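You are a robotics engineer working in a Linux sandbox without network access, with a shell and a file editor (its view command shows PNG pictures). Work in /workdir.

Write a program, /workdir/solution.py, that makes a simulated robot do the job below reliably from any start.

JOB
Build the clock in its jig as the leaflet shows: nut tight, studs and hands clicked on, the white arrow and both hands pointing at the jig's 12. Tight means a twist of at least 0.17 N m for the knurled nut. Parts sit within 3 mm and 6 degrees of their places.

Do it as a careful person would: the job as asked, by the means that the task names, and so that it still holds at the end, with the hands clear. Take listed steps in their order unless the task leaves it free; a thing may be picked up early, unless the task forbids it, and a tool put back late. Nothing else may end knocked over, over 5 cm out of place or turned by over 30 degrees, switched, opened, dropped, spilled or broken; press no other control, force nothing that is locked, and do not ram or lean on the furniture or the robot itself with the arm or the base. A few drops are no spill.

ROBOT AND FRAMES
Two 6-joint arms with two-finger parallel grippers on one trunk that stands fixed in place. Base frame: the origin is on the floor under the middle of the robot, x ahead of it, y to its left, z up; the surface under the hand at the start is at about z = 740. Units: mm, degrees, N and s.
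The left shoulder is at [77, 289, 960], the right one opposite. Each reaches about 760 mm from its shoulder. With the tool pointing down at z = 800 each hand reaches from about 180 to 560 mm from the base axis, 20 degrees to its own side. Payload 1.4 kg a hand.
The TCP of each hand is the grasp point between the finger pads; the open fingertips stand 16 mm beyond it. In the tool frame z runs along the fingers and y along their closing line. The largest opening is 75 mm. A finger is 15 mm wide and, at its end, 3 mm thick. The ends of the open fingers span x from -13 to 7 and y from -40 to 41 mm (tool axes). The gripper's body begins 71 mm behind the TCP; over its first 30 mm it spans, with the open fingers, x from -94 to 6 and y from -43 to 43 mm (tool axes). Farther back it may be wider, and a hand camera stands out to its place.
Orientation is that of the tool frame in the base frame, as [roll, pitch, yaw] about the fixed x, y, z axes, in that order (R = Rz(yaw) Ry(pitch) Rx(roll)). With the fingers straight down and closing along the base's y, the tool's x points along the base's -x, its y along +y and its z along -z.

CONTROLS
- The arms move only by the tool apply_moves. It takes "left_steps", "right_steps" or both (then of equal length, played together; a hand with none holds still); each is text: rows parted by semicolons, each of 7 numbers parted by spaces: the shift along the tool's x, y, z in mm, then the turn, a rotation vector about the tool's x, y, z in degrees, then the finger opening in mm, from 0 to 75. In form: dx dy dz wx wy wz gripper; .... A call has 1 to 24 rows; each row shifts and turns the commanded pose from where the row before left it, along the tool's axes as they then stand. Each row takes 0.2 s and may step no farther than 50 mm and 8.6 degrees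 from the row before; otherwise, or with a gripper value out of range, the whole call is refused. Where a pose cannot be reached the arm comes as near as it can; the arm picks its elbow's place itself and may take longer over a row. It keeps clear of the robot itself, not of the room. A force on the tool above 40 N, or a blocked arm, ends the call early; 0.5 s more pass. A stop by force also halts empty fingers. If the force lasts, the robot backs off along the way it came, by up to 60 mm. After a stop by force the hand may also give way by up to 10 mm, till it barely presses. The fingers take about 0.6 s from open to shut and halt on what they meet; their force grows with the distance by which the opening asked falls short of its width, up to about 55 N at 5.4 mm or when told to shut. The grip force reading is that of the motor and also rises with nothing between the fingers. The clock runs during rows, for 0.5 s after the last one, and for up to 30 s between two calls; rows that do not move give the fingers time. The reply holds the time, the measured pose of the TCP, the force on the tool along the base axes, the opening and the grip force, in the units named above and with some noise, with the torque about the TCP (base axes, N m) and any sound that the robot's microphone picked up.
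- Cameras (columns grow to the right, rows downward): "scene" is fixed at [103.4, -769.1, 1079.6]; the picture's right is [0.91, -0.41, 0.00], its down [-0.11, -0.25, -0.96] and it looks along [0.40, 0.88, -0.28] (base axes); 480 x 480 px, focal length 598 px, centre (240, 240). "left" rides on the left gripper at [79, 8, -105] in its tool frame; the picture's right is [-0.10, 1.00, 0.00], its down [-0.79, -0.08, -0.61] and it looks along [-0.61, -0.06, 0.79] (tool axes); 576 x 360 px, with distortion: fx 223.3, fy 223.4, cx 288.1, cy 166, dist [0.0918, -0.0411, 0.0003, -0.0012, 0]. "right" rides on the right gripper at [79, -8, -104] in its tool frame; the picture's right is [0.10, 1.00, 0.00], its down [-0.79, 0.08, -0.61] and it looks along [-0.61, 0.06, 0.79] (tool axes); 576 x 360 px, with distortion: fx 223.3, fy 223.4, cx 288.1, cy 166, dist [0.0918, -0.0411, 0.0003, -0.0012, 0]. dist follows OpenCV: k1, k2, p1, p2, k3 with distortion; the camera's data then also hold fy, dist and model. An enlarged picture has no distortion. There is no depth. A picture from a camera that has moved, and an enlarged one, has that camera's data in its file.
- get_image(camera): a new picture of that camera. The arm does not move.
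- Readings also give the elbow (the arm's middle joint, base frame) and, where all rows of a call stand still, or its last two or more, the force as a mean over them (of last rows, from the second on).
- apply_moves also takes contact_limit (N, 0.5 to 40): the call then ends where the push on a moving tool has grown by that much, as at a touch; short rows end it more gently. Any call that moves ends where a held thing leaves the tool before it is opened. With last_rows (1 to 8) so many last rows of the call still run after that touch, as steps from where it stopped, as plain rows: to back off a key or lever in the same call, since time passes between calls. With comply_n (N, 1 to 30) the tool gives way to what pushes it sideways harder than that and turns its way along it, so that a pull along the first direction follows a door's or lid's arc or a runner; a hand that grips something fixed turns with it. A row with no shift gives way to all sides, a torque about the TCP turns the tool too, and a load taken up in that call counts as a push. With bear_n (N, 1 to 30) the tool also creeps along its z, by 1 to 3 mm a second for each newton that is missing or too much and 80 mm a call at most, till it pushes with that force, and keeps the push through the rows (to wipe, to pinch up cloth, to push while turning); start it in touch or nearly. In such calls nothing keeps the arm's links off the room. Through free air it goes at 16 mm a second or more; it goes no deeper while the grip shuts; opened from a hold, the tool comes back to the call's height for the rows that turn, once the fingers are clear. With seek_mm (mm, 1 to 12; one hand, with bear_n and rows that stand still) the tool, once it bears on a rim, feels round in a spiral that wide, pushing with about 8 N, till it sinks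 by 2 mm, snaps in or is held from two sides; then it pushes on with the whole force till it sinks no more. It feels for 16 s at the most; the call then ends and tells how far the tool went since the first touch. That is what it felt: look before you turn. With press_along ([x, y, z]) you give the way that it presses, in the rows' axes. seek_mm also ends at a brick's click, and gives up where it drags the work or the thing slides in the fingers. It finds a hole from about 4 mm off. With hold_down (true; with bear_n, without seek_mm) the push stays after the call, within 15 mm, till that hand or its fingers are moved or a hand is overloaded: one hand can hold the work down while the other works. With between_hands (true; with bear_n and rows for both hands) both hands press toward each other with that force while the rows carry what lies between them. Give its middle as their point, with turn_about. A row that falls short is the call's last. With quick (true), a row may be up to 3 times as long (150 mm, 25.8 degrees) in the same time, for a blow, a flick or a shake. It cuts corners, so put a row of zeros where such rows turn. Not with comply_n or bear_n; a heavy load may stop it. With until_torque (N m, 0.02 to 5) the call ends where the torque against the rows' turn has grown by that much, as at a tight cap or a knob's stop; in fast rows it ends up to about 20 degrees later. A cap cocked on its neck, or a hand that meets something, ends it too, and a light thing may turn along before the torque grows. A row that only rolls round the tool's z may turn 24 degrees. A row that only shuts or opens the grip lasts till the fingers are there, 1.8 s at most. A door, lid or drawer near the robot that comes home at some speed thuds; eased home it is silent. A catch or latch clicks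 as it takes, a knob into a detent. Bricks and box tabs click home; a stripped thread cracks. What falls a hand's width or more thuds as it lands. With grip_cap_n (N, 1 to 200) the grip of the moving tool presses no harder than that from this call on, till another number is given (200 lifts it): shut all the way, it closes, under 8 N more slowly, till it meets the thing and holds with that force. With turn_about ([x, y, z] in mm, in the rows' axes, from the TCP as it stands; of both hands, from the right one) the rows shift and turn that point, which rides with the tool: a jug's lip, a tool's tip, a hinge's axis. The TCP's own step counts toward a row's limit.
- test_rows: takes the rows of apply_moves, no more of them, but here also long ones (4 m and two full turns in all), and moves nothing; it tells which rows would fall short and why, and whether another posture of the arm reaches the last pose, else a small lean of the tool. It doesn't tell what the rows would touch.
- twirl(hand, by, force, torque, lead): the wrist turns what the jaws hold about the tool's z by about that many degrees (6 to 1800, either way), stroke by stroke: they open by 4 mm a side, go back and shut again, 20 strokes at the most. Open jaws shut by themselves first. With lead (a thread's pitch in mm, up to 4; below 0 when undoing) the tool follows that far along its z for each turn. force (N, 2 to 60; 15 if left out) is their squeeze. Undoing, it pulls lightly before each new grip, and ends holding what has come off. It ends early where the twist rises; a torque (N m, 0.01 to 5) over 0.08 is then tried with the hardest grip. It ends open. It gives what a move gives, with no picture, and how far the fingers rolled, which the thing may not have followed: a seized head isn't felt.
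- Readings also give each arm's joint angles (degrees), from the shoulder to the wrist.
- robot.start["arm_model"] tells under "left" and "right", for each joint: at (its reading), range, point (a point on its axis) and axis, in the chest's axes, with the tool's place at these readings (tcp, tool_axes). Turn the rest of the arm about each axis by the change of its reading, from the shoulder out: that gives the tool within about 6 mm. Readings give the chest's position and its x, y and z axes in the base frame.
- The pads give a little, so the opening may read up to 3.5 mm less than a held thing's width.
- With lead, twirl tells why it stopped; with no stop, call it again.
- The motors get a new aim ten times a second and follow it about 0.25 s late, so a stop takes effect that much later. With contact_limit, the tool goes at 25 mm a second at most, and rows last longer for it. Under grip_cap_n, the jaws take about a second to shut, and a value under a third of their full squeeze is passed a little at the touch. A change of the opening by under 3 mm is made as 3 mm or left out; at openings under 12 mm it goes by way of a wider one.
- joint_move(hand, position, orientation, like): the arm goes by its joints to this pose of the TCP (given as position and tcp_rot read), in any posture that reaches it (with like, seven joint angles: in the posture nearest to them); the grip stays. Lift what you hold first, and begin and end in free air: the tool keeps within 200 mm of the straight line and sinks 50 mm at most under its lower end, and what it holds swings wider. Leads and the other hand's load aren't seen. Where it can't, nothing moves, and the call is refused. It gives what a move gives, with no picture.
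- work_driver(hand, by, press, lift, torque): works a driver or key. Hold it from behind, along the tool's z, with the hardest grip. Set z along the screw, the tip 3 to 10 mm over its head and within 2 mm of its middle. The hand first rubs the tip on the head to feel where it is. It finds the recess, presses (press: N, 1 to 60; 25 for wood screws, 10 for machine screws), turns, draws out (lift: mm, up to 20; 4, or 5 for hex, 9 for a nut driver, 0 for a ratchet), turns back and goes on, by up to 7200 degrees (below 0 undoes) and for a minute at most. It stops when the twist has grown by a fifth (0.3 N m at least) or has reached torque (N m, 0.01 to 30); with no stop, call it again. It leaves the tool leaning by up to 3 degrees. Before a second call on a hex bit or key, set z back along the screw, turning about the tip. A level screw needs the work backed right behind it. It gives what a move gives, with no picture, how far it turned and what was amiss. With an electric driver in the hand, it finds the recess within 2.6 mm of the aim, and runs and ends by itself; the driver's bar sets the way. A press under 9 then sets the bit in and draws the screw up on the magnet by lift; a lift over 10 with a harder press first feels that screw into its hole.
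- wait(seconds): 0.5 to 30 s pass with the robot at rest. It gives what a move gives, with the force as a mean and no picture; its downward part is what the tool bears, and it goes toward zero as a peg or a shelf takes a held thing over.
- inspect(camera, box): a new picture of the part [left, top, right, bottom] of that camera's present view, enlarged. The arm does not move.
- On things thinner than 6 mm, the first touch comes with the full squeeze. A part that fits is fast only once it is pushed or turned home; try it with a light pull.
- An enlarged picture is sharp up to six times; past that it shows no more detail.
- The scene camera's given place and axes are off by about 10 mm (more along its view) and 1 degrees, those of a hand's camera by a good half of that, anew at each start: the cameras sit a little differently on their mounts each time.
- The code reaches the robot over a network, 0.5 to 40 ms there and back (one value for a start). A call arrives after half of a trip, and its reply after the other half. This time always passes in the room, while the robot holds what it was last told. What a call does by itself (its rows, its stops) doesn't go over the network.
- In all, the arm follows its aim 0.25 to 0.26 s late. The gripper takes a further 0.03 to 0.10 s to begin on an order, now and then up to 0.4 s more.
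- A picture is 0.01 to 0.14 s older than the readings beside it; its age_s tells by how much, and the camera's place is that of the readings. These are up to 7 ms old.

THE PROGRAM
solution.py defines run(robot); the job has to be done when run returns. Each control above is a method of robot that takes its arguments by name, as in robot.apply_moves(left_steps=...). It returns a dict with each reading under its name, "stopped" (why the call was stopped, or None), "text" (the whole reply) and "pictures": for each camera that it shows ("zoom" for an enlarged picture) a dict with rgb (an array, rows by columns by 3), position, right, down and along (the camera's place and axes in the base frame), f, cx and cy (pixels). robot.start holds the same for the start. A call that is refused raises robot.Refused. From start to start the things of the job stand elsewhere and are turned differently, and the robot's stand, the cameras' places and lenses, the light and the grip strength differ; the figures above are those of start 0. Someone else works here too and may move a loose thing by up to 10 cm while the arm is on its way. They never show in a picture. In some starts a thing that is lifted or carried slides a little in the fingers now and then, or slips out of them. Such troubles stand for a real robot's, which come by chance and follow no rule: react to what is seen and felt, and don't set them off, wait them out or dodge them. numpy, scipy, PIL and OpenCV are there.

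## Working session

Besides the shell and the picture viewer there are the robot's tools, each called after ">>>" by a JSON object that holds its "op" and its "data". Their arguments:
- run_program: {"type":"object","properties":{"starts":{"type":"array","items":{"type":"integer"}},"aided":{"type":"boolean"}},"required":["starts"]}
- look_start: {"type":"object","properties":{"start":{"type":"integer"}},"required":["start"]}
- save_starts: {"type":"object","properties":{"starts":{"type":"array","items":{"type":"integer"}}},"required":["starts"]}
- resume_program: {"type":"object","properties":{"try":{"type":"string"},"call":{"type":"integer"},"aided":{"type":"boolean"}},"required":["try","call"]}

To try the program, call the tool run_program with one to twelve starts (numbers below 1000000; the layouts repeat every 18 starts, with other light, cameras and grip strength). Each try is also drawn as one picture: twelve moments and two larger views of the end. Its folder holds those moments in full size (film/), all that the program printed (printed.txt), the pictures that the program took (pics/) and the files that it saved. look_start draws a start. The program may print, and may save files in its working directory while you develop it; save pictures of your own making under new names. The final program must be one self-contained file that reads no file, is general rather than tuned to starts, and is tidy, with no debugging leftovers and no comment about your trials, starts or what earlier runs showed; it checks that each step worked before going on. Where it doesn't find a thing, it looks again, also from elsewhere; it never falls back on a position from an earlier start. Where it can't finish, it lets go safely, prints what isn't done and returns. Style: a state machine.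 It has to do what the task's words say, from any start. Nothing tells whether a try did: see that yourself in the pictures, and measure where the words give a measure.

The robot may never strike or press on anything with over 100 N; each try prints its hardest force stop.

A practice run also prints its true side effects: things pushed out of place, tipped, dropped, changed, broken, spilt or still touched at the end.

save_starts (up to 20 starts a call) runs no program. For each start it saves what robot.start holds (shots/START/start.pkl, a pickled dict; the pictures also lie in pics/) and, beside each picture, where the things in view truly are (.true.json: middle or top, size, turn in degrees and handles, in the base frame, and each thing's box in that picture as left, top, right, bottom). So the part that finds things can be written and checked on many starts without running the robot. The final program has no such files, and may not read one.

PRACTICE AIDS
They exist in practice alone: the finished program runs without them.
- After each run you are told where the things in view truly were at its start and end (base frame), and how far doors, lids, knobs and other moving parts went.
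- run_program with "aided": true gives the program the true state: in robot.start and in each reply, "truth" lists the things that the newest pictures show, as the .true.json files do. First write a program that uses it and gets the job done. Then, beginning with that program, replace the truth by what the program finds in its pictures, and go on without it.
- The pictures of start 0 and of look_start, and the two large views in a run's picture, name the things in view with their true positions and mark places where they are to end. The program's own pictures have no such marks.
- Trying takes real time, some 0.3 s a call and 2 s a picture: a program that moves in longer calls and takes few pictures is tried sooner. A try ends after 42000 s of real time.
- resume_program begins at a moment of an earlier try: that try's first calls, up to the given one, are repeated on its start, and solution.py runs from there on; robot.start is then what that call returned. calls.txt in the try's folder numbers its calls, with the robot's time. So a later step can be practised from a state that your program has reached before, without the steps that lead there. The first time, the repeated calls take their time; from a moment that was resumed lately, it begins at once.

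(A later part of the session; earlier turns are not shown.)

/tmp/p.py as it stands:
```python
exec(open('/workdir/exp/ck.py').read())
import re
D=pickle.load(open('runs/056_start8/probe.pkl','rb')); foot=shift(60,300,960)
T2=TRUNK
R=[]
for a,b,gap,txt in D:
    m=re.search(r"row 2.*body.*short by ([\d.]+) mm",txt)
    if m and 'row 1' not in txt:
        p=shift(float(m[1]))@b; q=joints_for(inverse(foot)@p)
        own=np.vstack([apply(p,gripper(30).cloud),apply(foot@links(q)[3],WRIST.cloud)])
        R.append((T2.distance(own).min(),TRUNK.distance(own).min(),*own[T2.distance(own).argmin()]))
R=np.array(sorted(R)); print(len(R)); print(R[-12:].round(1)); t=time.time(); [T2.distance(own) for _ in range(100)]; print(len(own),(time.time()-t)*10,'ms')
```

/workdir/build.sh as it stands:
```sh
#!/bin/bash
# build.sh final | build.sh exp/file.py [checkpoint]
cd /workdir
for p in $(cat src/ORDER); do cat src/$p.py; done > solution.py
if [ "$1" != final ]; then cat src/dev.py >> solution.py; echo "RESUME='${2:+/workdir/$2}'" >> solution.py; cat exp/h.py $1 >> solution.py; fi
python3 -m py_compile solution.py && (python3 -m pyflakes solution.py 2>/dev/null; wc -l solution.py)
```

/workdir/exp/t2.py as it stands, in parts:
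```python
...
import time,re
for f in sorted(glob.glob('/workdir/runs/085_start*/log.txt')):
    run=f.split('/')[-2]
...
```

>>> {"op": "run_program", "data": {"starts": [137,132,133,134,135,136,138,140,141,142,143,155]}}

```text
start 137: the program ran to its end; ended at 3574 s after 2199 calls; force stops 0; side effects: none; picture: runs/086_start137/film.png
truly, at the start (base frame, mm): clock jig middle [418.0, 140.0, 764.0], turned -90.0 degrees; clock movement middle [440.0, -55.0, 777.0], turned -9.0 degrees; rubber gasket middle [313.0, -276.0, 759.0], turned -89.0 degrees; poured clock face middle [369.0, 503.0, 782.0], turned -93.0 degrees; brass washer middle [248.0, -278.0, 758.0], turned -89.0 degrees; knurled nut middle [415.0, -147.0, 754.0], turned -13.0 degrees; quarter stud middle [200.0, -62.0, 757.0], turned -65.0 degrees; hour stud middle [272.0, -133.0, 759.0], turned -89.0 degrees; hour stud middle [317.0, -176.0, 759.0], turned -89.0 degrees; quarter stud middle [193.0, -254.0, 748.0], turned 29.0 degrees; hour stud middle [290.0, -27.0, 746.0], turned 146.0 degrees; hour stud middle [192.0, 46.0, 746.0], turned 169.0 degrees; quarter stud middle [273.0, -177.0, 759.0], turned -89.0 degrees; hour stud middle [318.0, -220.0, 759.0], turned -89.0 degrees; hour stud middle [274.0, 19.0, 746.0], turned -139.0 degrees; quarter stud middle [316.0, -132.0, 759.0], turned -89.0 degrees
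truly, at the end (base frame, mm): clock jig middle [418.0, 140.0, 764.0], turned -90.0 degrees; clock movement middle [416.0, 140.0, 790.0], turned -90.0 degrees; rubber gasket middle [407.0, 140.0, 780.0], turned -34.0 degrees; poured clock face middle [408.0, 139.0, 785.0], turned -89.0 degrees; brass washer middle [407.0, 139.0, 789.0], turned -55.0 degrees; knurled nut middle [408.0, 140.0, 795.0], turned 2.0 degrees; quarter stud middle [324.0, 138.0, 790.0], turned -84.0 degrees; hour stud middle [449.0, 213.0, 790.0], turned -37.0 degrees; hour stud middle [336.0, 96.0, 790.0], turned -16.0 degrees; quarter stud middle [492.0, 141.0, 790.0], turned -60.0 degrees; hour stud middle [365.0, 211.0, 790.0], turned 78.0 degrees; hour stud middle [452.0, 68.0, 790.0], turned 79.0 degrees; quarter stud middle [407.0, 223.0, 790.0], turned -27.0 degrees; hour stud middle [368.0, 66.0, 790.0], turned -98.0 degrees; hour stud middle [482.0, 99.0, 790.0], turned 60.0 degrees; quarter stud middle [410.0, 55.0, 790.0], turned -80.0 degrees

start 132: the program ran to its end; ended at 2430 s after 1466 calls; force stops 0; side effects: none; picture: runs/086_start132/film.png
truly, at the start (base frame, mm): clock jig middle [544.0, 144.0, 764.0], turned -92.0 degrees; clock movement middle [594.0, -334.0, 768.0], turned 103.0 degrees; rubber gasket middle [415.0, -212.0, 759.0], turned -89.0 degrees; poured clock face middle [437.0, 550.0, 782.0], turned -55.0 degrees; brass washer middle [350.0, -213.0, 758.0], turned -89.0 degrees; knurled nut middle [515.0, -126.0, 754.0], turned 57.0 degrees; quarter stud middle [294.0, 81.0, 748.0], turned 30.0 degrees; hour stud middle [375.0, -69.0, 759.0], turned -89.0 degrees; hour stud middle [420.0, -112.0, 759.0], turned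 -89.0 degrees; quarter stud middle [333.0, -157.0, 759.0], turned -89.0 degrees; hour stud middle [468.0, -35.0, 755.0], turned 56.0 degrees; hour stud middle [276.0, -53.0, 746.0], turned 41.0 degrees; quarter stud middle [376.0, -113.0, 759.0], turned -89.0 degrees; hour stud middle [421.0, -156.0, 759.0], turned -89.0 degrees; hour stud middle [375.0, -25.0, 759.0], turned -89.0 degrees; quarter stud middle [419.0, -68.0, 759.0], turned -89.0 degrees
truly, at the end (base frame, mm): clock jig middle [544.0, 144.0, 764.0], turned -92.0 degrees; clock movement middle [541.0, 145.0, 790.0], turned -92.0 degrees; rubber gasket middle [534.0, 145.0, 780.0], turned -47.0 degrees; poured clock face middle [534.0, 146.0, 785.0], turned -92.0 degrees; brass washer middle [533.0, 145.0, 789.0], turned 61.0 degrees; knurled nut middle [533.0, 145.0, 795.0], turned 52.0 degrees; quarter stud middle [450.0, 148.0, 790.0], turned 49.0 degrees; hour stud middle [489.0, 74.0, 790.0], turned -73.0 degrees; hour stud middle [578.0, 217.0, 790.0], turned -45.0 degrees; quarter stud middle [531.0, 62.0, 790.0], turned -57.0 degrees; hour stud middle [605.0, 101.0, 790.0], turned -65.0 degrees; hour stud middle [573.0, 72.0, 790.0], turned -87.0 degrees; quarter stud middle [536.0, 230.0, 790.0], turned -53.0 degrees; hour stud middle [607.0, 185.0, 790.0], turned -52.0 degrees; hour stud middle [494.0, 219.0, 790.0], turned -51.0 degrees; quarter stud middle [617.0, 143.0, 790.0], turned -63.0 degrees

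start 133: the program ran to its end; ended at 2554 s after 1559 calls; force stops 0; side effects: none; picture: runs/086_start133/film.png
truly, at the start (base frame, mm): clock jig middle [568.0, 190.0, 764.0], turned -90.0 degrees; clock movement middle [621.0, -38.0, 777.0], turned 65.0 degrees; rubber gasket middle [453.0, -210.0, 759.0], turned -90.0 degrees; poured clock face middle [545.0, 525.0, 782.0], turned -59.0 degrees; brass washer middle [388.0, -210.0, 758.0], turned -90.0 degrees; knurled nut middle [603.0, -110.0, 754.0], turned -90.0 degrees; quarter stud middle [350.0, 29.0, 748.0], turned -1.0 degrees; hour stud middle [415.0, -66.0, 759.0], turned -90.0 degrees; hour stud middle [459.0, -110.0, 759.0], turned -90.0 degrees; quarter stud middle [371.0, -154.0, 759.0], turned -90.0 degrees; hour stud middle [482.0, 61.0, 746.0], turned -86.0 degrees; hour stud middle [324.0, -65.0, 746.0], turned -111.0 degrees; quarter stud middle [415.0, -110.0, 759.0], turned -90.0 degrees; hour stud middle [459.0, -154.0, 759.0], turned -90.0 degrees; hour stud middle [365.0, 69.0, 746.0], turned 138.0 degrees; quarter stud middle [459.0, -66.0, 759.0], turned -90.0 degrees
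truly, at the end (base frame, mm): clock jig middle [568.0, 190.0, 764.0], turned -90.0 degrees; clock movement middle [565.0, 191.0, 790.0], turned -90.0 degrees; rubber gasket middle [557.0, 191.0, 780.0], turned -43.0 degrees; poured clock face middle [558.0, 191.0, 785.0], turned -90.0 degrees; brass washer middle [558.0, 190.0, 789.0], turned 74.0 degrees; knurled nut middle [557.0, 191.0, 795.0], turned -71.0 degrees; quarter stud middle [642.0, 190.0, 790.0], turned -57.0 degrees; hour stud middle [515.0, 118.0, 790.0], turned -64.0 degrees; quarter stud middle [474.0, 191.0, 790.0], turned -51.0 degrees; hour stud middle [599.0, 118.0, 790.0], turned 161.0 degrees; hour stud middle [485.0, 233.0, 790.0], turned 136.0 degrees; quarter stud middle [558.0, 275.0, 790.0], turned -49.0 degrees; hour stud middle [630.0, 148.0, 790.0], turned -60.0 degrees; hour stud middle [631.0, 232.0, 790.0], turned -83.0 degrees; quarter stud middle [557.0, 107.0, 790.0], turned -69.0 degrees; hour stud middle [485.0, 149.0, 790.0], turned 133.0 degrees

start 134: the program ran to its end; ended at 2214 s after 1415 calls; force stops 0; side effects: none; picture: runs/086_start134/film.png
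truly, at the start (base frame, mm): clock jig middle [432.0, 262.0, 764.0], turned -8.0 degrees; clock movement middle [488.0, 43.0, 777.0], turned -161.0 degrees; rubber gasket middle [360.0, -147.0, 759.0], turned -91.0 degrees; poured clock face middle [429.0, 561.0, 782.0], turned -71.0 degrees; brass washer middle [295.0, -145.0, 758.0], turned -91.0 degrees; knurled nut middle [512.0, -50.0, 754.0], turned -91.0 degrees; quarter stud middle [255.0, 89.0, 748.0], turned -144.0 degrees; hour stud middle [325.0, -2.0, 759.0], turned -91.0 degrees; hour stud middle [368.0, -47.0, 759.0], turned -91.0 degrees; quarter stud middle [222.0, -91.0, 748.0], turned 146.0 degrees; hour stud middle [429.0, 94.0, 748.0], turned 95.0 degrees; hour stud middle [209.0, 41.0, 746.0], turned 78.0 degrees; quarter stud middle [324.0, -46.0, 759.0], turned -91.0 degrees; hour stud middle [383.0, -119.0, 755.0], turned -178.0 degrees; hour stud middle [325.0, 42.0, 759.0], turned -91.0 degrees; quarter stud middle [412.0, -31.0, 757.0], turned -42.0 degrees
truly, at the end (base frame, mm): clock jig middle [432.0, 262.0, 764.0], turned -8.0 degrees; clock movement middle [431.0, 260.0, 790.0], turned -8.0 degrees; rubber gasket middle [430.0, 251.0, 780.0], turned -60.0 degrees; poured clock face middle [431.0, 251.0, 785.0], turned -6.0 degrees; brass washer middle [431.0, 251.0, 789.0], turned 63.0 degrees; knurled nut middle [430.0, 252.0, 795.0], turned -78.0 degrees; quarter stud middle [347.0, 260.0, 790.0], turned -82.0 degrees; hour stud middle [354.0, 217.0, 790.0], turned -56.0 degrees; hour stud middle [363.0, 301.0, 790.0], turned -38.0 degrees; quarter stud middle [439.0, 335.0, 790.0], turned -130.0 degrees; hour stud middle [480.0, 320.0, 790.0], turned 113.0 degrees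; hour stud middle [499.0, 202.0, 790.0], turned -68.0 degrees; quarter stud middle [422.0, 168.0, 790.0], turned -60.0 degrees; hour stud middle [507.0, 286.0, 790.0], turned 41.0 degrees; hour stud middle [396.0, 328.0, 790.0], turned -47.0 degrees; quarter stud middle [514.0, 243.0, 790.0], turned -9.0 degrees

start 135: the program ran to its end; ended at 2592 s after 1751 calls; force stops 0; side effects: none; picture: runs/086_start135/film.png
truly, at the start (base frame, mm): clock jig middle [525.0, 245.0, 764.0], turned -54.0 degrees; clock movement middle [662.0, -6.0, 774.0], turned 99.0 degrees; rubber gasket middle [453.0, -160.0, 759.0], turned -90.0 degrees; poured clock face middle [515.0, 573.0, 782.0], turned -66.0 degrees; brass washer middle [388.0, -160.0, 758.0], turned -90.0 degrees; knurled nut middle [573.0, -56.0, 754.0], turned -42.0 degrees; quarter stud middle [322.0, 50.0, 748.0], turned 104.0 degrees; hour stud middle [415.0, -16.0, 759.0], turned -90.0 degrees; hour stud middle [504.0, -66.0, 755.0], turned 178.0 degrees; quarter stud middle [311.0, -87.0, 748.0], turned -147.0 degrees; hour stud middle [509.0, 75.0, 746.0], turned -61.0 degrees; hour stud middle [334.0, -1.0, 746.0], turned -148.0 degrees; quarter stud middle [415.0, -60.0, 759.0], turned -90.0 degrees; hour stud middle [459.0, -104.0, 759.0], turned -90.0 degrees; hour stud middle [430.0, 73.0, 746.0], turned -58.0 degrees; quarter stud middle [508.0, -24.0, 757.0], turned -134.0 degrees
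truly, at the end (base frame, mm): clock jig middle [525.0, 245.0, 764.0], turned -54.0 degrees; clock movement middle [523.0, 244.0, 790.0], turned -54.0 degrees; rubber gasket middle [516.0, 239.0, 780.0], turned -33.0 degrees; poured clock face middle [517.0, 240.0, 785.0], turned -54.0 degrees; brass washer middle [517.0, 239.0, 789.0], turned -42.0 degrees; knurled nut middle [516.0, 239.0, 795.0], turned -26.0 degrees; quarter stud middle [467.0, 308.0, 790.0], turned 148.0 degrees; hour stud middle [551.0, 317.0, 790.0], turned -45.0 degrees; hour stud middle [526.0, 156.0, 790.0], turned 119.0 degrees; quarter stud middle [584.0, 290.0, 790.0], turned 41.0 degrees; hour stud middle [440.0, 274.0, 790.0], turned -12.0 degrees; hour stud middle [433.0, 231.0, 790.0], turned 169.0 degrees; quarter stud middle [449.0, 190.0, 790.0], turned -114.0 degrees; hour stud middle [600.0, 249.0, 790.0], turned -54.0 degrees; hour stud middle [594.0, 206.0, 790.0], turned 159.0 degrees; quarter stud middle [566.0, 172.0, 790.0], turned -175.0 degrees

start 136: the program ran to its end; ended at 3003 s after 1794 calls; force stops 0; side effects: none; picture: runs/086_start136/film.png
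truly, at the start (base frame, mm): clock jig middle [573.0, 199.0, 764.0], turned 8.0 degrees; clock movement middle [656.0, -8.0, 775.0], turned 23.0 degrees; rubber gasket middle [453.0, -210.0, 759.0], turned -90.0 degrees; poured clock face middle [515.0, 531.0, 782.0], turned -61.0 degrees; brass washer middle [388.0, -210.0, 758.0], turned -90.0 degrees; knurled nut middle [603.0, -110.0, 754.0], turned -90.0 degrees; quarter stud middle [355.0, 72.0, 748.0], turned 134.0 degrees; hour stud middle [415.0, -66.0, 759.0], turned -90.0 degrees; hour stud middle [495.0, -121.0, 755.0], turned -103.0 degrees; quarter stud middle [371.0, -154.0, 759.0], turned -90.0 degrees; hour stud middle [412.0, 67.0, 746.0], turned -7.0 degrees; hour stud middle [318.0, -64.0, 746.0], turned -126.0 degrees; quarter stud middle [415.0, -110.0, 759.0], turned -90.0 degrees; hour stud middle [459.0, -154.0, 759.0], turned -90.0 degrees; hour stud middle [419.0, 7.0, 755.0], turned 90.0 degrees; quarter stud middle [486.0, -78.0, 757.0], turned -110.0 degrees
truly, at the end (base frame, mm): clock jig middle [572.0, 199.0, 764.0], turned 8.0 degrees; clock movement middle [572.0, 198.0, 790.0], turned 8.0 degrees; rubber gasket middle [573.0, 190.0, 780.0], turned -45.0 degrees; poured clock face middle [573.0, 190.0, 785.0], turned 8.0 degrees; brass washer middle [574.0, 190.0, 789.0], turned -129.0 degrees; knurled nut middle [573.0, 190.0, 795.0], turned -66.0 degrees; quarter stud middle [562.0, 273.0, 790.0], turned 170.0 degrees; hour stud middle [522.0, 257.0, 790.0], turned -52.0 degrees; hour stud middle [651.0, 158.0, 790.0], turned 127.0 degrees; quarter stud middle [657.0, 201.0, 790.0], turned -54.0 degrees; hour stud middle [625.0, 123.0, 790.0], turned 121.0 degrees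; hour stud middle [496.0, 222.0, 790.0], turned 166.0 degrees; quarter stud middle [584.0, 107.0, 790.0], turned -63.0 degrees; hour stud middle [640.0, 241.0, 790.0], turned -29.0 degrees; hour stud middle [507.0, 139.0, 790.0], turned -124.0 degrees; quarter stud middle [490.0, 179.0, 790.0], turned -80.0 degrees

start 138: the program ran to its end; ended at 2830 s after 1650 calls; force stops 0; side effects: none; picture: runs/086_start138/film.png
truly, at the start (base frame, mm): clock jig middle [522.0, 188.0, 764.0], turned -19.0 degrees; clock movement middle [623.0, -180.0, 772.0], turned 102.0 degrees; rubber gasket middle [403.0, -210.0, 759.0], turned -90.0 degrees; poured clock face middle [426.0, 534.0, 782.0], turned -63.0 degrees; brass washer middle [338.0, -210.0, 758.0], turned -90.0 degrees; knurled nut middle [504.0, -86.0, 754.0], turned 149.0 degrees; quarter stud middle [281.0, -12.0, 748.0], turned -104.0 degrees; hour stud middle [365.0, -66.0, 759.0], turned -90.0 degrees; hour stud middle [438.0, -116.0, 755.0], turned -65.0 degrees; quarter stud middle [262.0, -188.0, 748.0], turned -66.0 degrees; hour stud middle [407.0, 30.0, 746.0], turned 129.0 degrees; hour stud middle [321.0, -66.0, 759.0], turned -90.0 degrees; quarter stud middle [365.0, -110.0, 759.0], turned -90.0 degrees; hour stud middle [409.0, -154.0, 759.0], turned -90.0 degrees; hour stud middle [379.0, 8.0, 755.0], turned 14.0 degrees; quarter stud middle [409.0, -66.0, 759.0], turned -90.0 degrees
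truly, at the end (base frame, mm): clock jig middle [522.0, 188.0, 764.0], turned -19.0 degrees; clock movement middle [521.0, 187.0, 790.0], turned -19.0 degrees; rubber gasket middle [519.0, 179.0, 780.0], turned -23.0 degrees; poured clock face middle [519.0, 180.0, 785.0], turned -19.0 degrees; brass washer middle [519.0, 179.0, 789.0], turned 167.0 degrees; knurled nut middle [518.0, 179.0, 795.0], turned 148.0 degrees; quarter stud middle [492.0, 100.0, 790.0], turned -74.0 degrees; hour stud middle [456.0, 124.0, 790.0], turned -60.0 degrees; hour stud middle [502.0, 262.0, 790.0], turned 106.0 degrees; quarter stud middle [598.0, 153.0, 790.0], turned -69.0 degrees; hour stud middle [601.0, 196.0, 790.0], turned -34.0 degrees; hour stud middle [436.0, 163.0, 790.0], turned -61.0 degrees; quarter stud middle [439.0, 207.0, 790.0], turned -47.0 degrees; hour stud middle [574.0, 117.0, 790.0], turned -64.0 degrees; hour stud middle [535.0, 97.0, 790.0], turned 104.0 degrees; quarter stud middle [546.0, 259.0, 790.0], turned -101.0 degrees

start 140: the program ran to its end; ended at 2652 s after 1661 calls; force stops 0; side effects: none; picture: runs/086_start140/film.png
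truly, at the start (base frame, mm): clock jig middle [517.0, 330.0, 764.0], turned 179.0 degrees; clock movement middle [645.0, 43.0, 777.0], turned -175.0 degrees; rubber gasket middle [450.0, -117.0, 759.0], turned -92.0 degrees; poured clock face middle [506.0, 617.0, 782.0], turned -70.0 degrees; brass washer middle [385.0, -114.0, 758.0], turned -92.0 degrees; knurled nut middle [582.0, -7.0, 754.0], turned -107.0 degrees; quarter stud middle [356.0, 127.0, 748.0], turned 5.0 degrees; hour stud middle [418.0, 29.0, 759.0], turned -92.0 degrees; hour stud middle [490.0, -33.0, 755.0], turned -39.0 degrees; quarter stud middle [311.0, -65.0, 748.0], turned 23.0 degrees; hour stud middle [486.0, 143.0, 746.0], turned -137.0 degrees; hour stud middle [313.0, 166.0, 746.0], turned -155.0 degrees; quarter stud middle [416.0, -15.0, 759.0], turned -92.0 degrees; hour stud middle [458.0, -61.0, 759.0], turned -92.0 degrees; hour stud middle [378.0, 221.0, 746.0], turned 72.0 degrees; quarter stud middle [492.0, 21.0, 757.0], turned 53.0 degrees
truly, at the end (base frame, mm): clock jig middle [516.0, 330.0, 764.0], turned 179.0 degrees; clock movement middle [516.0, 333.0, 790.0], turned 179.0 degrees; rubber gasket middle [516.0, 341.0, 780.0], turned -74.0 degrees; poured clock face middle [517.0, 341.0, 785.0], turned 179.0 degrees; brass washer middle [516.0, 341.0, 789.0], turned -147.0 degrees; knurled nut middle [516.0, 341.0, 795.0], turned -87.0 degrees; quarter stud middle [601.0, 340.0, 790.0], turned 35.0 degrees; hour stud middle [560.0, 413.0, 790.0], turned -46.0 degrees; hour stud middle [473.0, 270.0, 790.0], turned -86.0 degrees; quarter stud middle [433.0, 343.0, 790.0], turned 153.0 degrees; hour stud middle [590.0, 382.0, 790.0], turned -176.0 degrees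; hour stud middle [557.0, 268.0, 790.0], turned -92.0 degrees; quarter stud middle [515.0, 257.0, 790.0], turned -63.0 degrees; hour stud middle [476.0, 415.0, 790.0], turned -44.0 degrees; hour stud middle [589.0, 298.0, 790.0], turned 124.0 degrees; quarter stud middle [518.0, 425.0, 790.0], turned 101.0 degrees

start 141: the program ran to its end; ended at 2941 s after 1847 calls; force stops 0; side effects: none; picture: runs/086_start141/film.png
truly, at the start (base frame, mm): clock jig middle [468.0, 290.0, 764.0], turned -90.0 degrees; clock movement middle [283.0, 325.0, 768.0], turned -142.0 degrees; rubber gasket middle [359.0, -106.0, 759.0], turned -92.0 degrees; poured clock face middle [441.0, 564.0, 782.0], turned -72.0 degrees; brass washer middle [294.0, -104.0, 758.0], turned -92.0 degrees; knurled nut middle [477.0, -19.0, 754.0], turned 39.0 degrees; quarter stud middle [259.0, 145.0, 748.0], turned -82.0 degrees; hour stud middle [326.0, 39.0, 759.0], turned -92.0 degrees; hour stud middle [422.0, -12.0, 755.0], turned 71.0 degrees; quarter stud middle [279.0, -47.0, 759.0], turned -92.0 degrees; hour stud middle [366.0, 122.0, 746.0], turned 9.0 degrees; hour stud middle [244.0, 26.0, 746.0], turned -171.0 degrees; quarter stud middle [324.0, -5.0, 759.0], turned -92.0 degrees; hour stud middle [392.0, -46.0, 755.0], turned 110.0 degrees; hour stud middle [287.0, 216.0, 746.0], turned 29.0 degrees; quarter stud middle [370.0, 37.0, 759.0], turned -92.0 degrees
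truly, at the end (base frame, mm): clock jig middle [468.0, 290.0, 764.0], turned -90.0 degrees; clock movement middle [465.0, 291.0, 790.0], turned -90.0 degrees; rubber gasket middle [457.0, 290.0, 780.0], turned -64.0 degrees; poured clock face middle [458.0, 291.0, 785.0], turned -88.0 degrees; brass washer middle [457.0, 291.0, 789.0], turned 22.0 degrees; knurled nut middle [457.0, 291.0, 795.0], turned 64.0 degrees; quarter stud middle [542.0, 293.0, 790.0], turned -89.0 degrees; hour stud middle [530.0, 335.0, 790.0], turned -35.0 degrees; hour stud middle [414.0, 362.0, 790.0], turned 137.0 degrees; quarter stud middle [460.0, 207.0, 790.0], turned -42.0 degrees; hour stud middle [386.0, 247.0, 790.0], turned 164.0 degrees; hour stud middle [532.0, 251.0, 790.0], turned -92.0 degrees; quarter stud middle [456.0, 375.0, 790.0], turned -29.0 degrees; hour stud middle [498.0, 365.0, 790.0], turned 90.0 degrees; hour stud middle [502.0, 219.0, 790.0], turned -66.0 degrees; quarter stud middle [374.0, 289.0, 790.0], turned -62.0 degrees

start 142: the program ran to its end; ended at 2386 s after 1476 calls; force stops 0; side effects: none; picture: runs/086_start142/film.png
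truly, at the start (base frame, mm): clock jig middle [471.0, 57.0, 764.0], turned 180.0 degrees; clock movement middle [358.0, -423.0, 768.0], turned -74.0 degrees; rubber gasket middle [403.0, -310.0, 759.0], turned -90.0 degrees; poured clock face middle [456.0, 415.0, 782.0], turned -55.0 degrees; brass washer middle [338.0, -310.0, 758.0], turned -90.0 degrees; knurled nut middle [573.0, -209.0, 754.0], turned 103.0 degrees; quarter stud middle [306.0, -41.0, 748.0], turned -27.0 degrees; hour stud middle [365.0, -166.0, 759.0], turned -90.0 degrees; hour stud middle [409.0, -210.0, 759.0], turned -90.0 degrees; quarter stud middle [264.0, -233.0, 748.0], turned -67.0 degrees; hour stud middle [434.0, -91.0, 755.0], turned 141.0 degrees; hour stud middle [278.0, -122.0, 746.0], turned 166.0 degrees; quarter stud middle [365.0, -210.0, 759.0], turned -90.0 degrees; hour stud middle [409.0, -254.0, 759.0], turned -90.0 degrees; hour stud middle [316.0, 116.0, 746.0], turned -145.0 degrees; quarter stud middle [409.0, -166.0, 759.0], turned -90.0 degrees
truly, at the end (base frame, mm): clock jig middle [471.0, 57.0, 764.0], turned -180.0 degrees; clock movement middle [470.0, 58.0, 790.0], turned -180.0 degrees; rubber gasket middle [470.0, 66.0, 780.0], turned -38.0 degrees; poured clock face middle [471.0, 67.0, 785.0], turned -179.0 degrees; brass washer middle [470.0, 66.0, 789.0], turned 25.0 degrees; knurled nut middle [470.0, 66.0, 795.0], turned 124.0 degrees; quarter stud middle [387.0, 65.0, 790.0], turned -5.0 degrees; hour stud middle [430.0, -7.0, 790.0], turned -71.0 degrees; hour stud middle [399.0, 23.0, 790.0], turned -58.0 degrees; quarter stud middle [554.0, 69.0, 790.0], turned -14.0 degrees; hour stud middle [544.0, 27.0, 790.0], turned 122.0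 degrees; hour stud middle [542.0, 111.0, 790.0], turned 77.0 degrees; quarter stud middle [473.0, -17.0, 790.0], turned -67.0 degrees; hour stud middle [397.0, 107.0, 790.0], turned -48.0 degrees; hour stud middle [511.0, 141.0, 790.0], turned 81.0 degrees; quarter stud middle [468.0, 151.0, 790.0], turned -59.0 degrees

start 143: the program ran to its end; ended at 2558 s after 1595 calls; force stops 0; side effects: none; picture: runs/086_start143/film.png
truly, at the start (base frame, mm): clock jig middle [568.0, 190.0, 764.0], turned -90.0 degrees; clock movement middle [378.0, 159.0, 768.0], turned 141.0 degrees; rubber gasket middle [453.0, -210.0, 759.0], turned -90.0 degrees; poured clock face middle [524.0, 526.0, 782.0], turned -44.0 degrees; brass washer middle [388.0, -210.0, 758.0], turned -90.0 degrees; knurled nut middle [633.0, -100.0, 754.0], turned 20.0 degrees; quarter stud middle [310.0, -45.0, 748.0], turned 167.0 degrees; hour stud middle [415.0, -66.0, 759.0], turned -90.0 degrees; hour stud middle [459.0, -110.0, 759.0], turned -90.0 degrees; quarter stud middle [330.0, -159.0, 748.0], turned 97.0 degrees; hour stud middle [480.0, 50.0, 746.0], turned -120.0 degrees; hour stud middle [371.0, -66.0, 759.0], turned -90.0 degrees; quarter stud middle [415.0, -110.0, 759.0], turned -90.0 degrees; hour stud middle [485.0, -155.0, 757.0], turned -90.0 degrees; hour stud middle [436.0, 51.0, 746.0], turned 96.0 degrees; quarter stud middle [495.0, -70.0, 757.0], turned 4.0 degrees
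truly, at the end (base frame, mm): clock jig middle [568.0, 190.0, 764.0], turned -90.0 degrees; clock movement middle [565.0, 191.0, 790.0], turned -90.0 degrees; rubber gasket middle [557.0, 191.0, 780.0], turned -20.0 degrees; poured clock face middle [558.0, 191.0, 785.0], turned -90.0 degrees; brass washer middle [557.0, 191.0, 789.0], turned 13.0 degrees; knurled nut middle [557.0, 191.0, 795.0], turned 12.0 degrees; quarter stud middle [557.0, 107.0, 790.0], turned -161.0 degrees; hour stud middle [515.0, 118.0, 790.0], turned -69.0 degrees; hour stud middle [630.0, 233.0, 790.0], turned -47.0 degrees; quarter stud middle [642.0, 191.0, 790.0], turned 43.0 degrees; hour stud middle [485.0, 233.0, 790.0], turned 179.0 degrees; hour stud middle [516.0, 264.0, 790.0], turned -41.0 degrees; quarter stud middle [558.0, 275.0, 790.0], turned -50.0 degrees; hour stud middle [630.0, 149.0, 790.0], turned 168.0 degrees; hour stud middle [599.0, 118.0, 790.0], turned -100.0 degrees; quarter stud middle [474.0, 191.0, 790.0], turned 35.0 degrees

start 155: the program ran to its end; ended at 2464 s after 1508 calls; force stops 0; side effects: none; picture: runs/086_start155/film.png
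truly, at the start (base frame, mm): clock jig middle [418.0, 140.0, 764.0], turned -90.0 degrees; clock movement middle [440.0, -55.0, 777.0], turned -9.0 degrees; rubber gasket middle [313.0, -276.0, 759.0], turned -89.0 degrees; poured clock face middle [369.0, 503.0, 782.0], turned -93.0 degrees; brass washer middle [248.0, -278.0, 758.0], turned -89.0 degrees; knurled nut middle [415.0, -147.0, 754.0], turned -13.0 degrees; quarter stud middle [200.0, -62.0, 757.0], turned -65.0 degrees; hour stud middle [272.0, -133.0, 759.0], turned -89.0 degrees; hour stud middle [317.0, -176.0, 759.0], turned -89.0 degrees; quarter stud middle [193.0, -254.0, 748.0], turned 29.0 degrees; hour stud middle [290.0, -27.0, 746.0], turned 146.0 degrees; hour stud middle [192.0, 46.0, 746.0], turned 169.0 degrees; quarter stud middle [273.0, -177.0, 759.0], turned -89.0 degrees; hour stud middle [318.0, -220.0, 759.0], turned -89.0 degrees; hour stud middle [274.0, 19.0, 746.0], turned -139.0 degrees; quarter stud middle [316.0, -132.0, 759.0], turned -89.0 degrees
truly, at the end (base frame, mm): clock jig middle [418.0, 140.0, 764.0], turned -90.0 degrees; clock movement middle [415.0, 139.0, 790.0], turned -90.0 degrees; rubber gasket middle [408.0, 140.0, 780.0], turned -36.0 degrees; poured clock face middle [408.0, 139.0, 785.0], turned -90.0 degrees; brass washer middle [408.0, 140.0, 789.0], turned -177.0 degrees; knurled nut middle [407.0, 139.0, 795.0], turned 2.0 degrees; quarter stud middle [408.0, 223.0, 790.0], turned -65.0 degrees; hour stud middle [450.0, 212.0, 790.0], turned -34.0 degrees; hour stud middle [336.0, 97.0, 790.0], turned -61.0 degrees; quarter stud middle [409.0, 55.0, 790.0], turned -159.0 degrees; hour stud middle [335.0, 181.0, 790.0], turned 110.0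 degrees; hour stud middle [451.0, 67.0, 790.0], turned -101.0 degrees; quarter stud middle [324.0, 139.0, 790.0], turned -50.0 degrees; hour stud middle [367.0, 66.0, 790.0], turned -49.0 degrees; hour stud middle [481.0, 98.0, 790.0], turned -97.0 degrees; quarter stud middle [492.0, 140.0, 790.0], turned -54.0 degrees
```

```bash
cd /workdir && ./build.sh final && grep -E "PRINT|Traceback" runs/086_start*/log.txt | sed -e 's/runs\/086_start//' -e 's/\/log.txt//' | cut -c1-170; python3 exp/handangle.py 086
```

```text
2408 solution.py
132: 307   364 PRINT Trying again: the gasket has moved.
132:1223  2039 PRINT Trying again: the hour stud has moved.
132:1466  2430 PRINT The clock is built.
133:1559  2554 PRINT The clock is built.
134: 513   641 PRINT Trying again: the nut has moved.
134:1415  2214 PRINT The clock is built.
135: 844  1049 PRINT Trying again: the quarter stud has moved.
135:1751  2592 PRINT The clock is built.
136: 514   691 PRINT Trying again: the washer has moved.
136:1081  1772 PRINT Trying again: the hour stud has moved.
136:1794  3002 PRINT The clock is built.
137: 809  1271 PRINT Trying again: the quarter stud has turned too far between the fingers.
137:1248  1964 PRINT Trying again: the right arm was stopped: stopped in row 4 (right hand): the held thing left the tool; the commanded pose is now the measured one.
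137:1357  2141 PRINT Trying again: the hour stud does not find its place on the face.
137:1426  2257 PRINT Trying again: the hour stud does not find its place on the face.
137:1518  2415 PRINT Trying again: the hour stud does not find its place on the face.
137:1815  2969 PRINT Trying again: the hour stud does not find its place on the tray.
137:2199  3574 PRINT The clock is built.
138: 485   694 PRINT Trying again: the washer has moved.
138:1650  2830 PRINT The clock is built.
140: 301   268 PRINT Trying again: the movement has moved.
140:1108  1732 PRINT Trying again: the hour stud has moved.
140:1661  2652 PRINT The clock is built.
141:1205  1841 PRINT Trying again: the hour stud does not find its place on the tray.
141:1519  2431 PRINT Trying again: the right arm was stopped: stopped in row 4 (right hand): the held thing left the tool; the commanded pose is now the measured one.
141:1847  2941 PRINT The clock is built.
142:1476  2386 PRINT The clock is built.
143: 563   694 PRINT Trying again: the nut has moved.
143:1595  2558 PRINT The clock is built.
155:1116  1795 PRINT Trying again: the hour stud does not find its place on the face.
155:1508  2464 PRINT The clock is built.
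```

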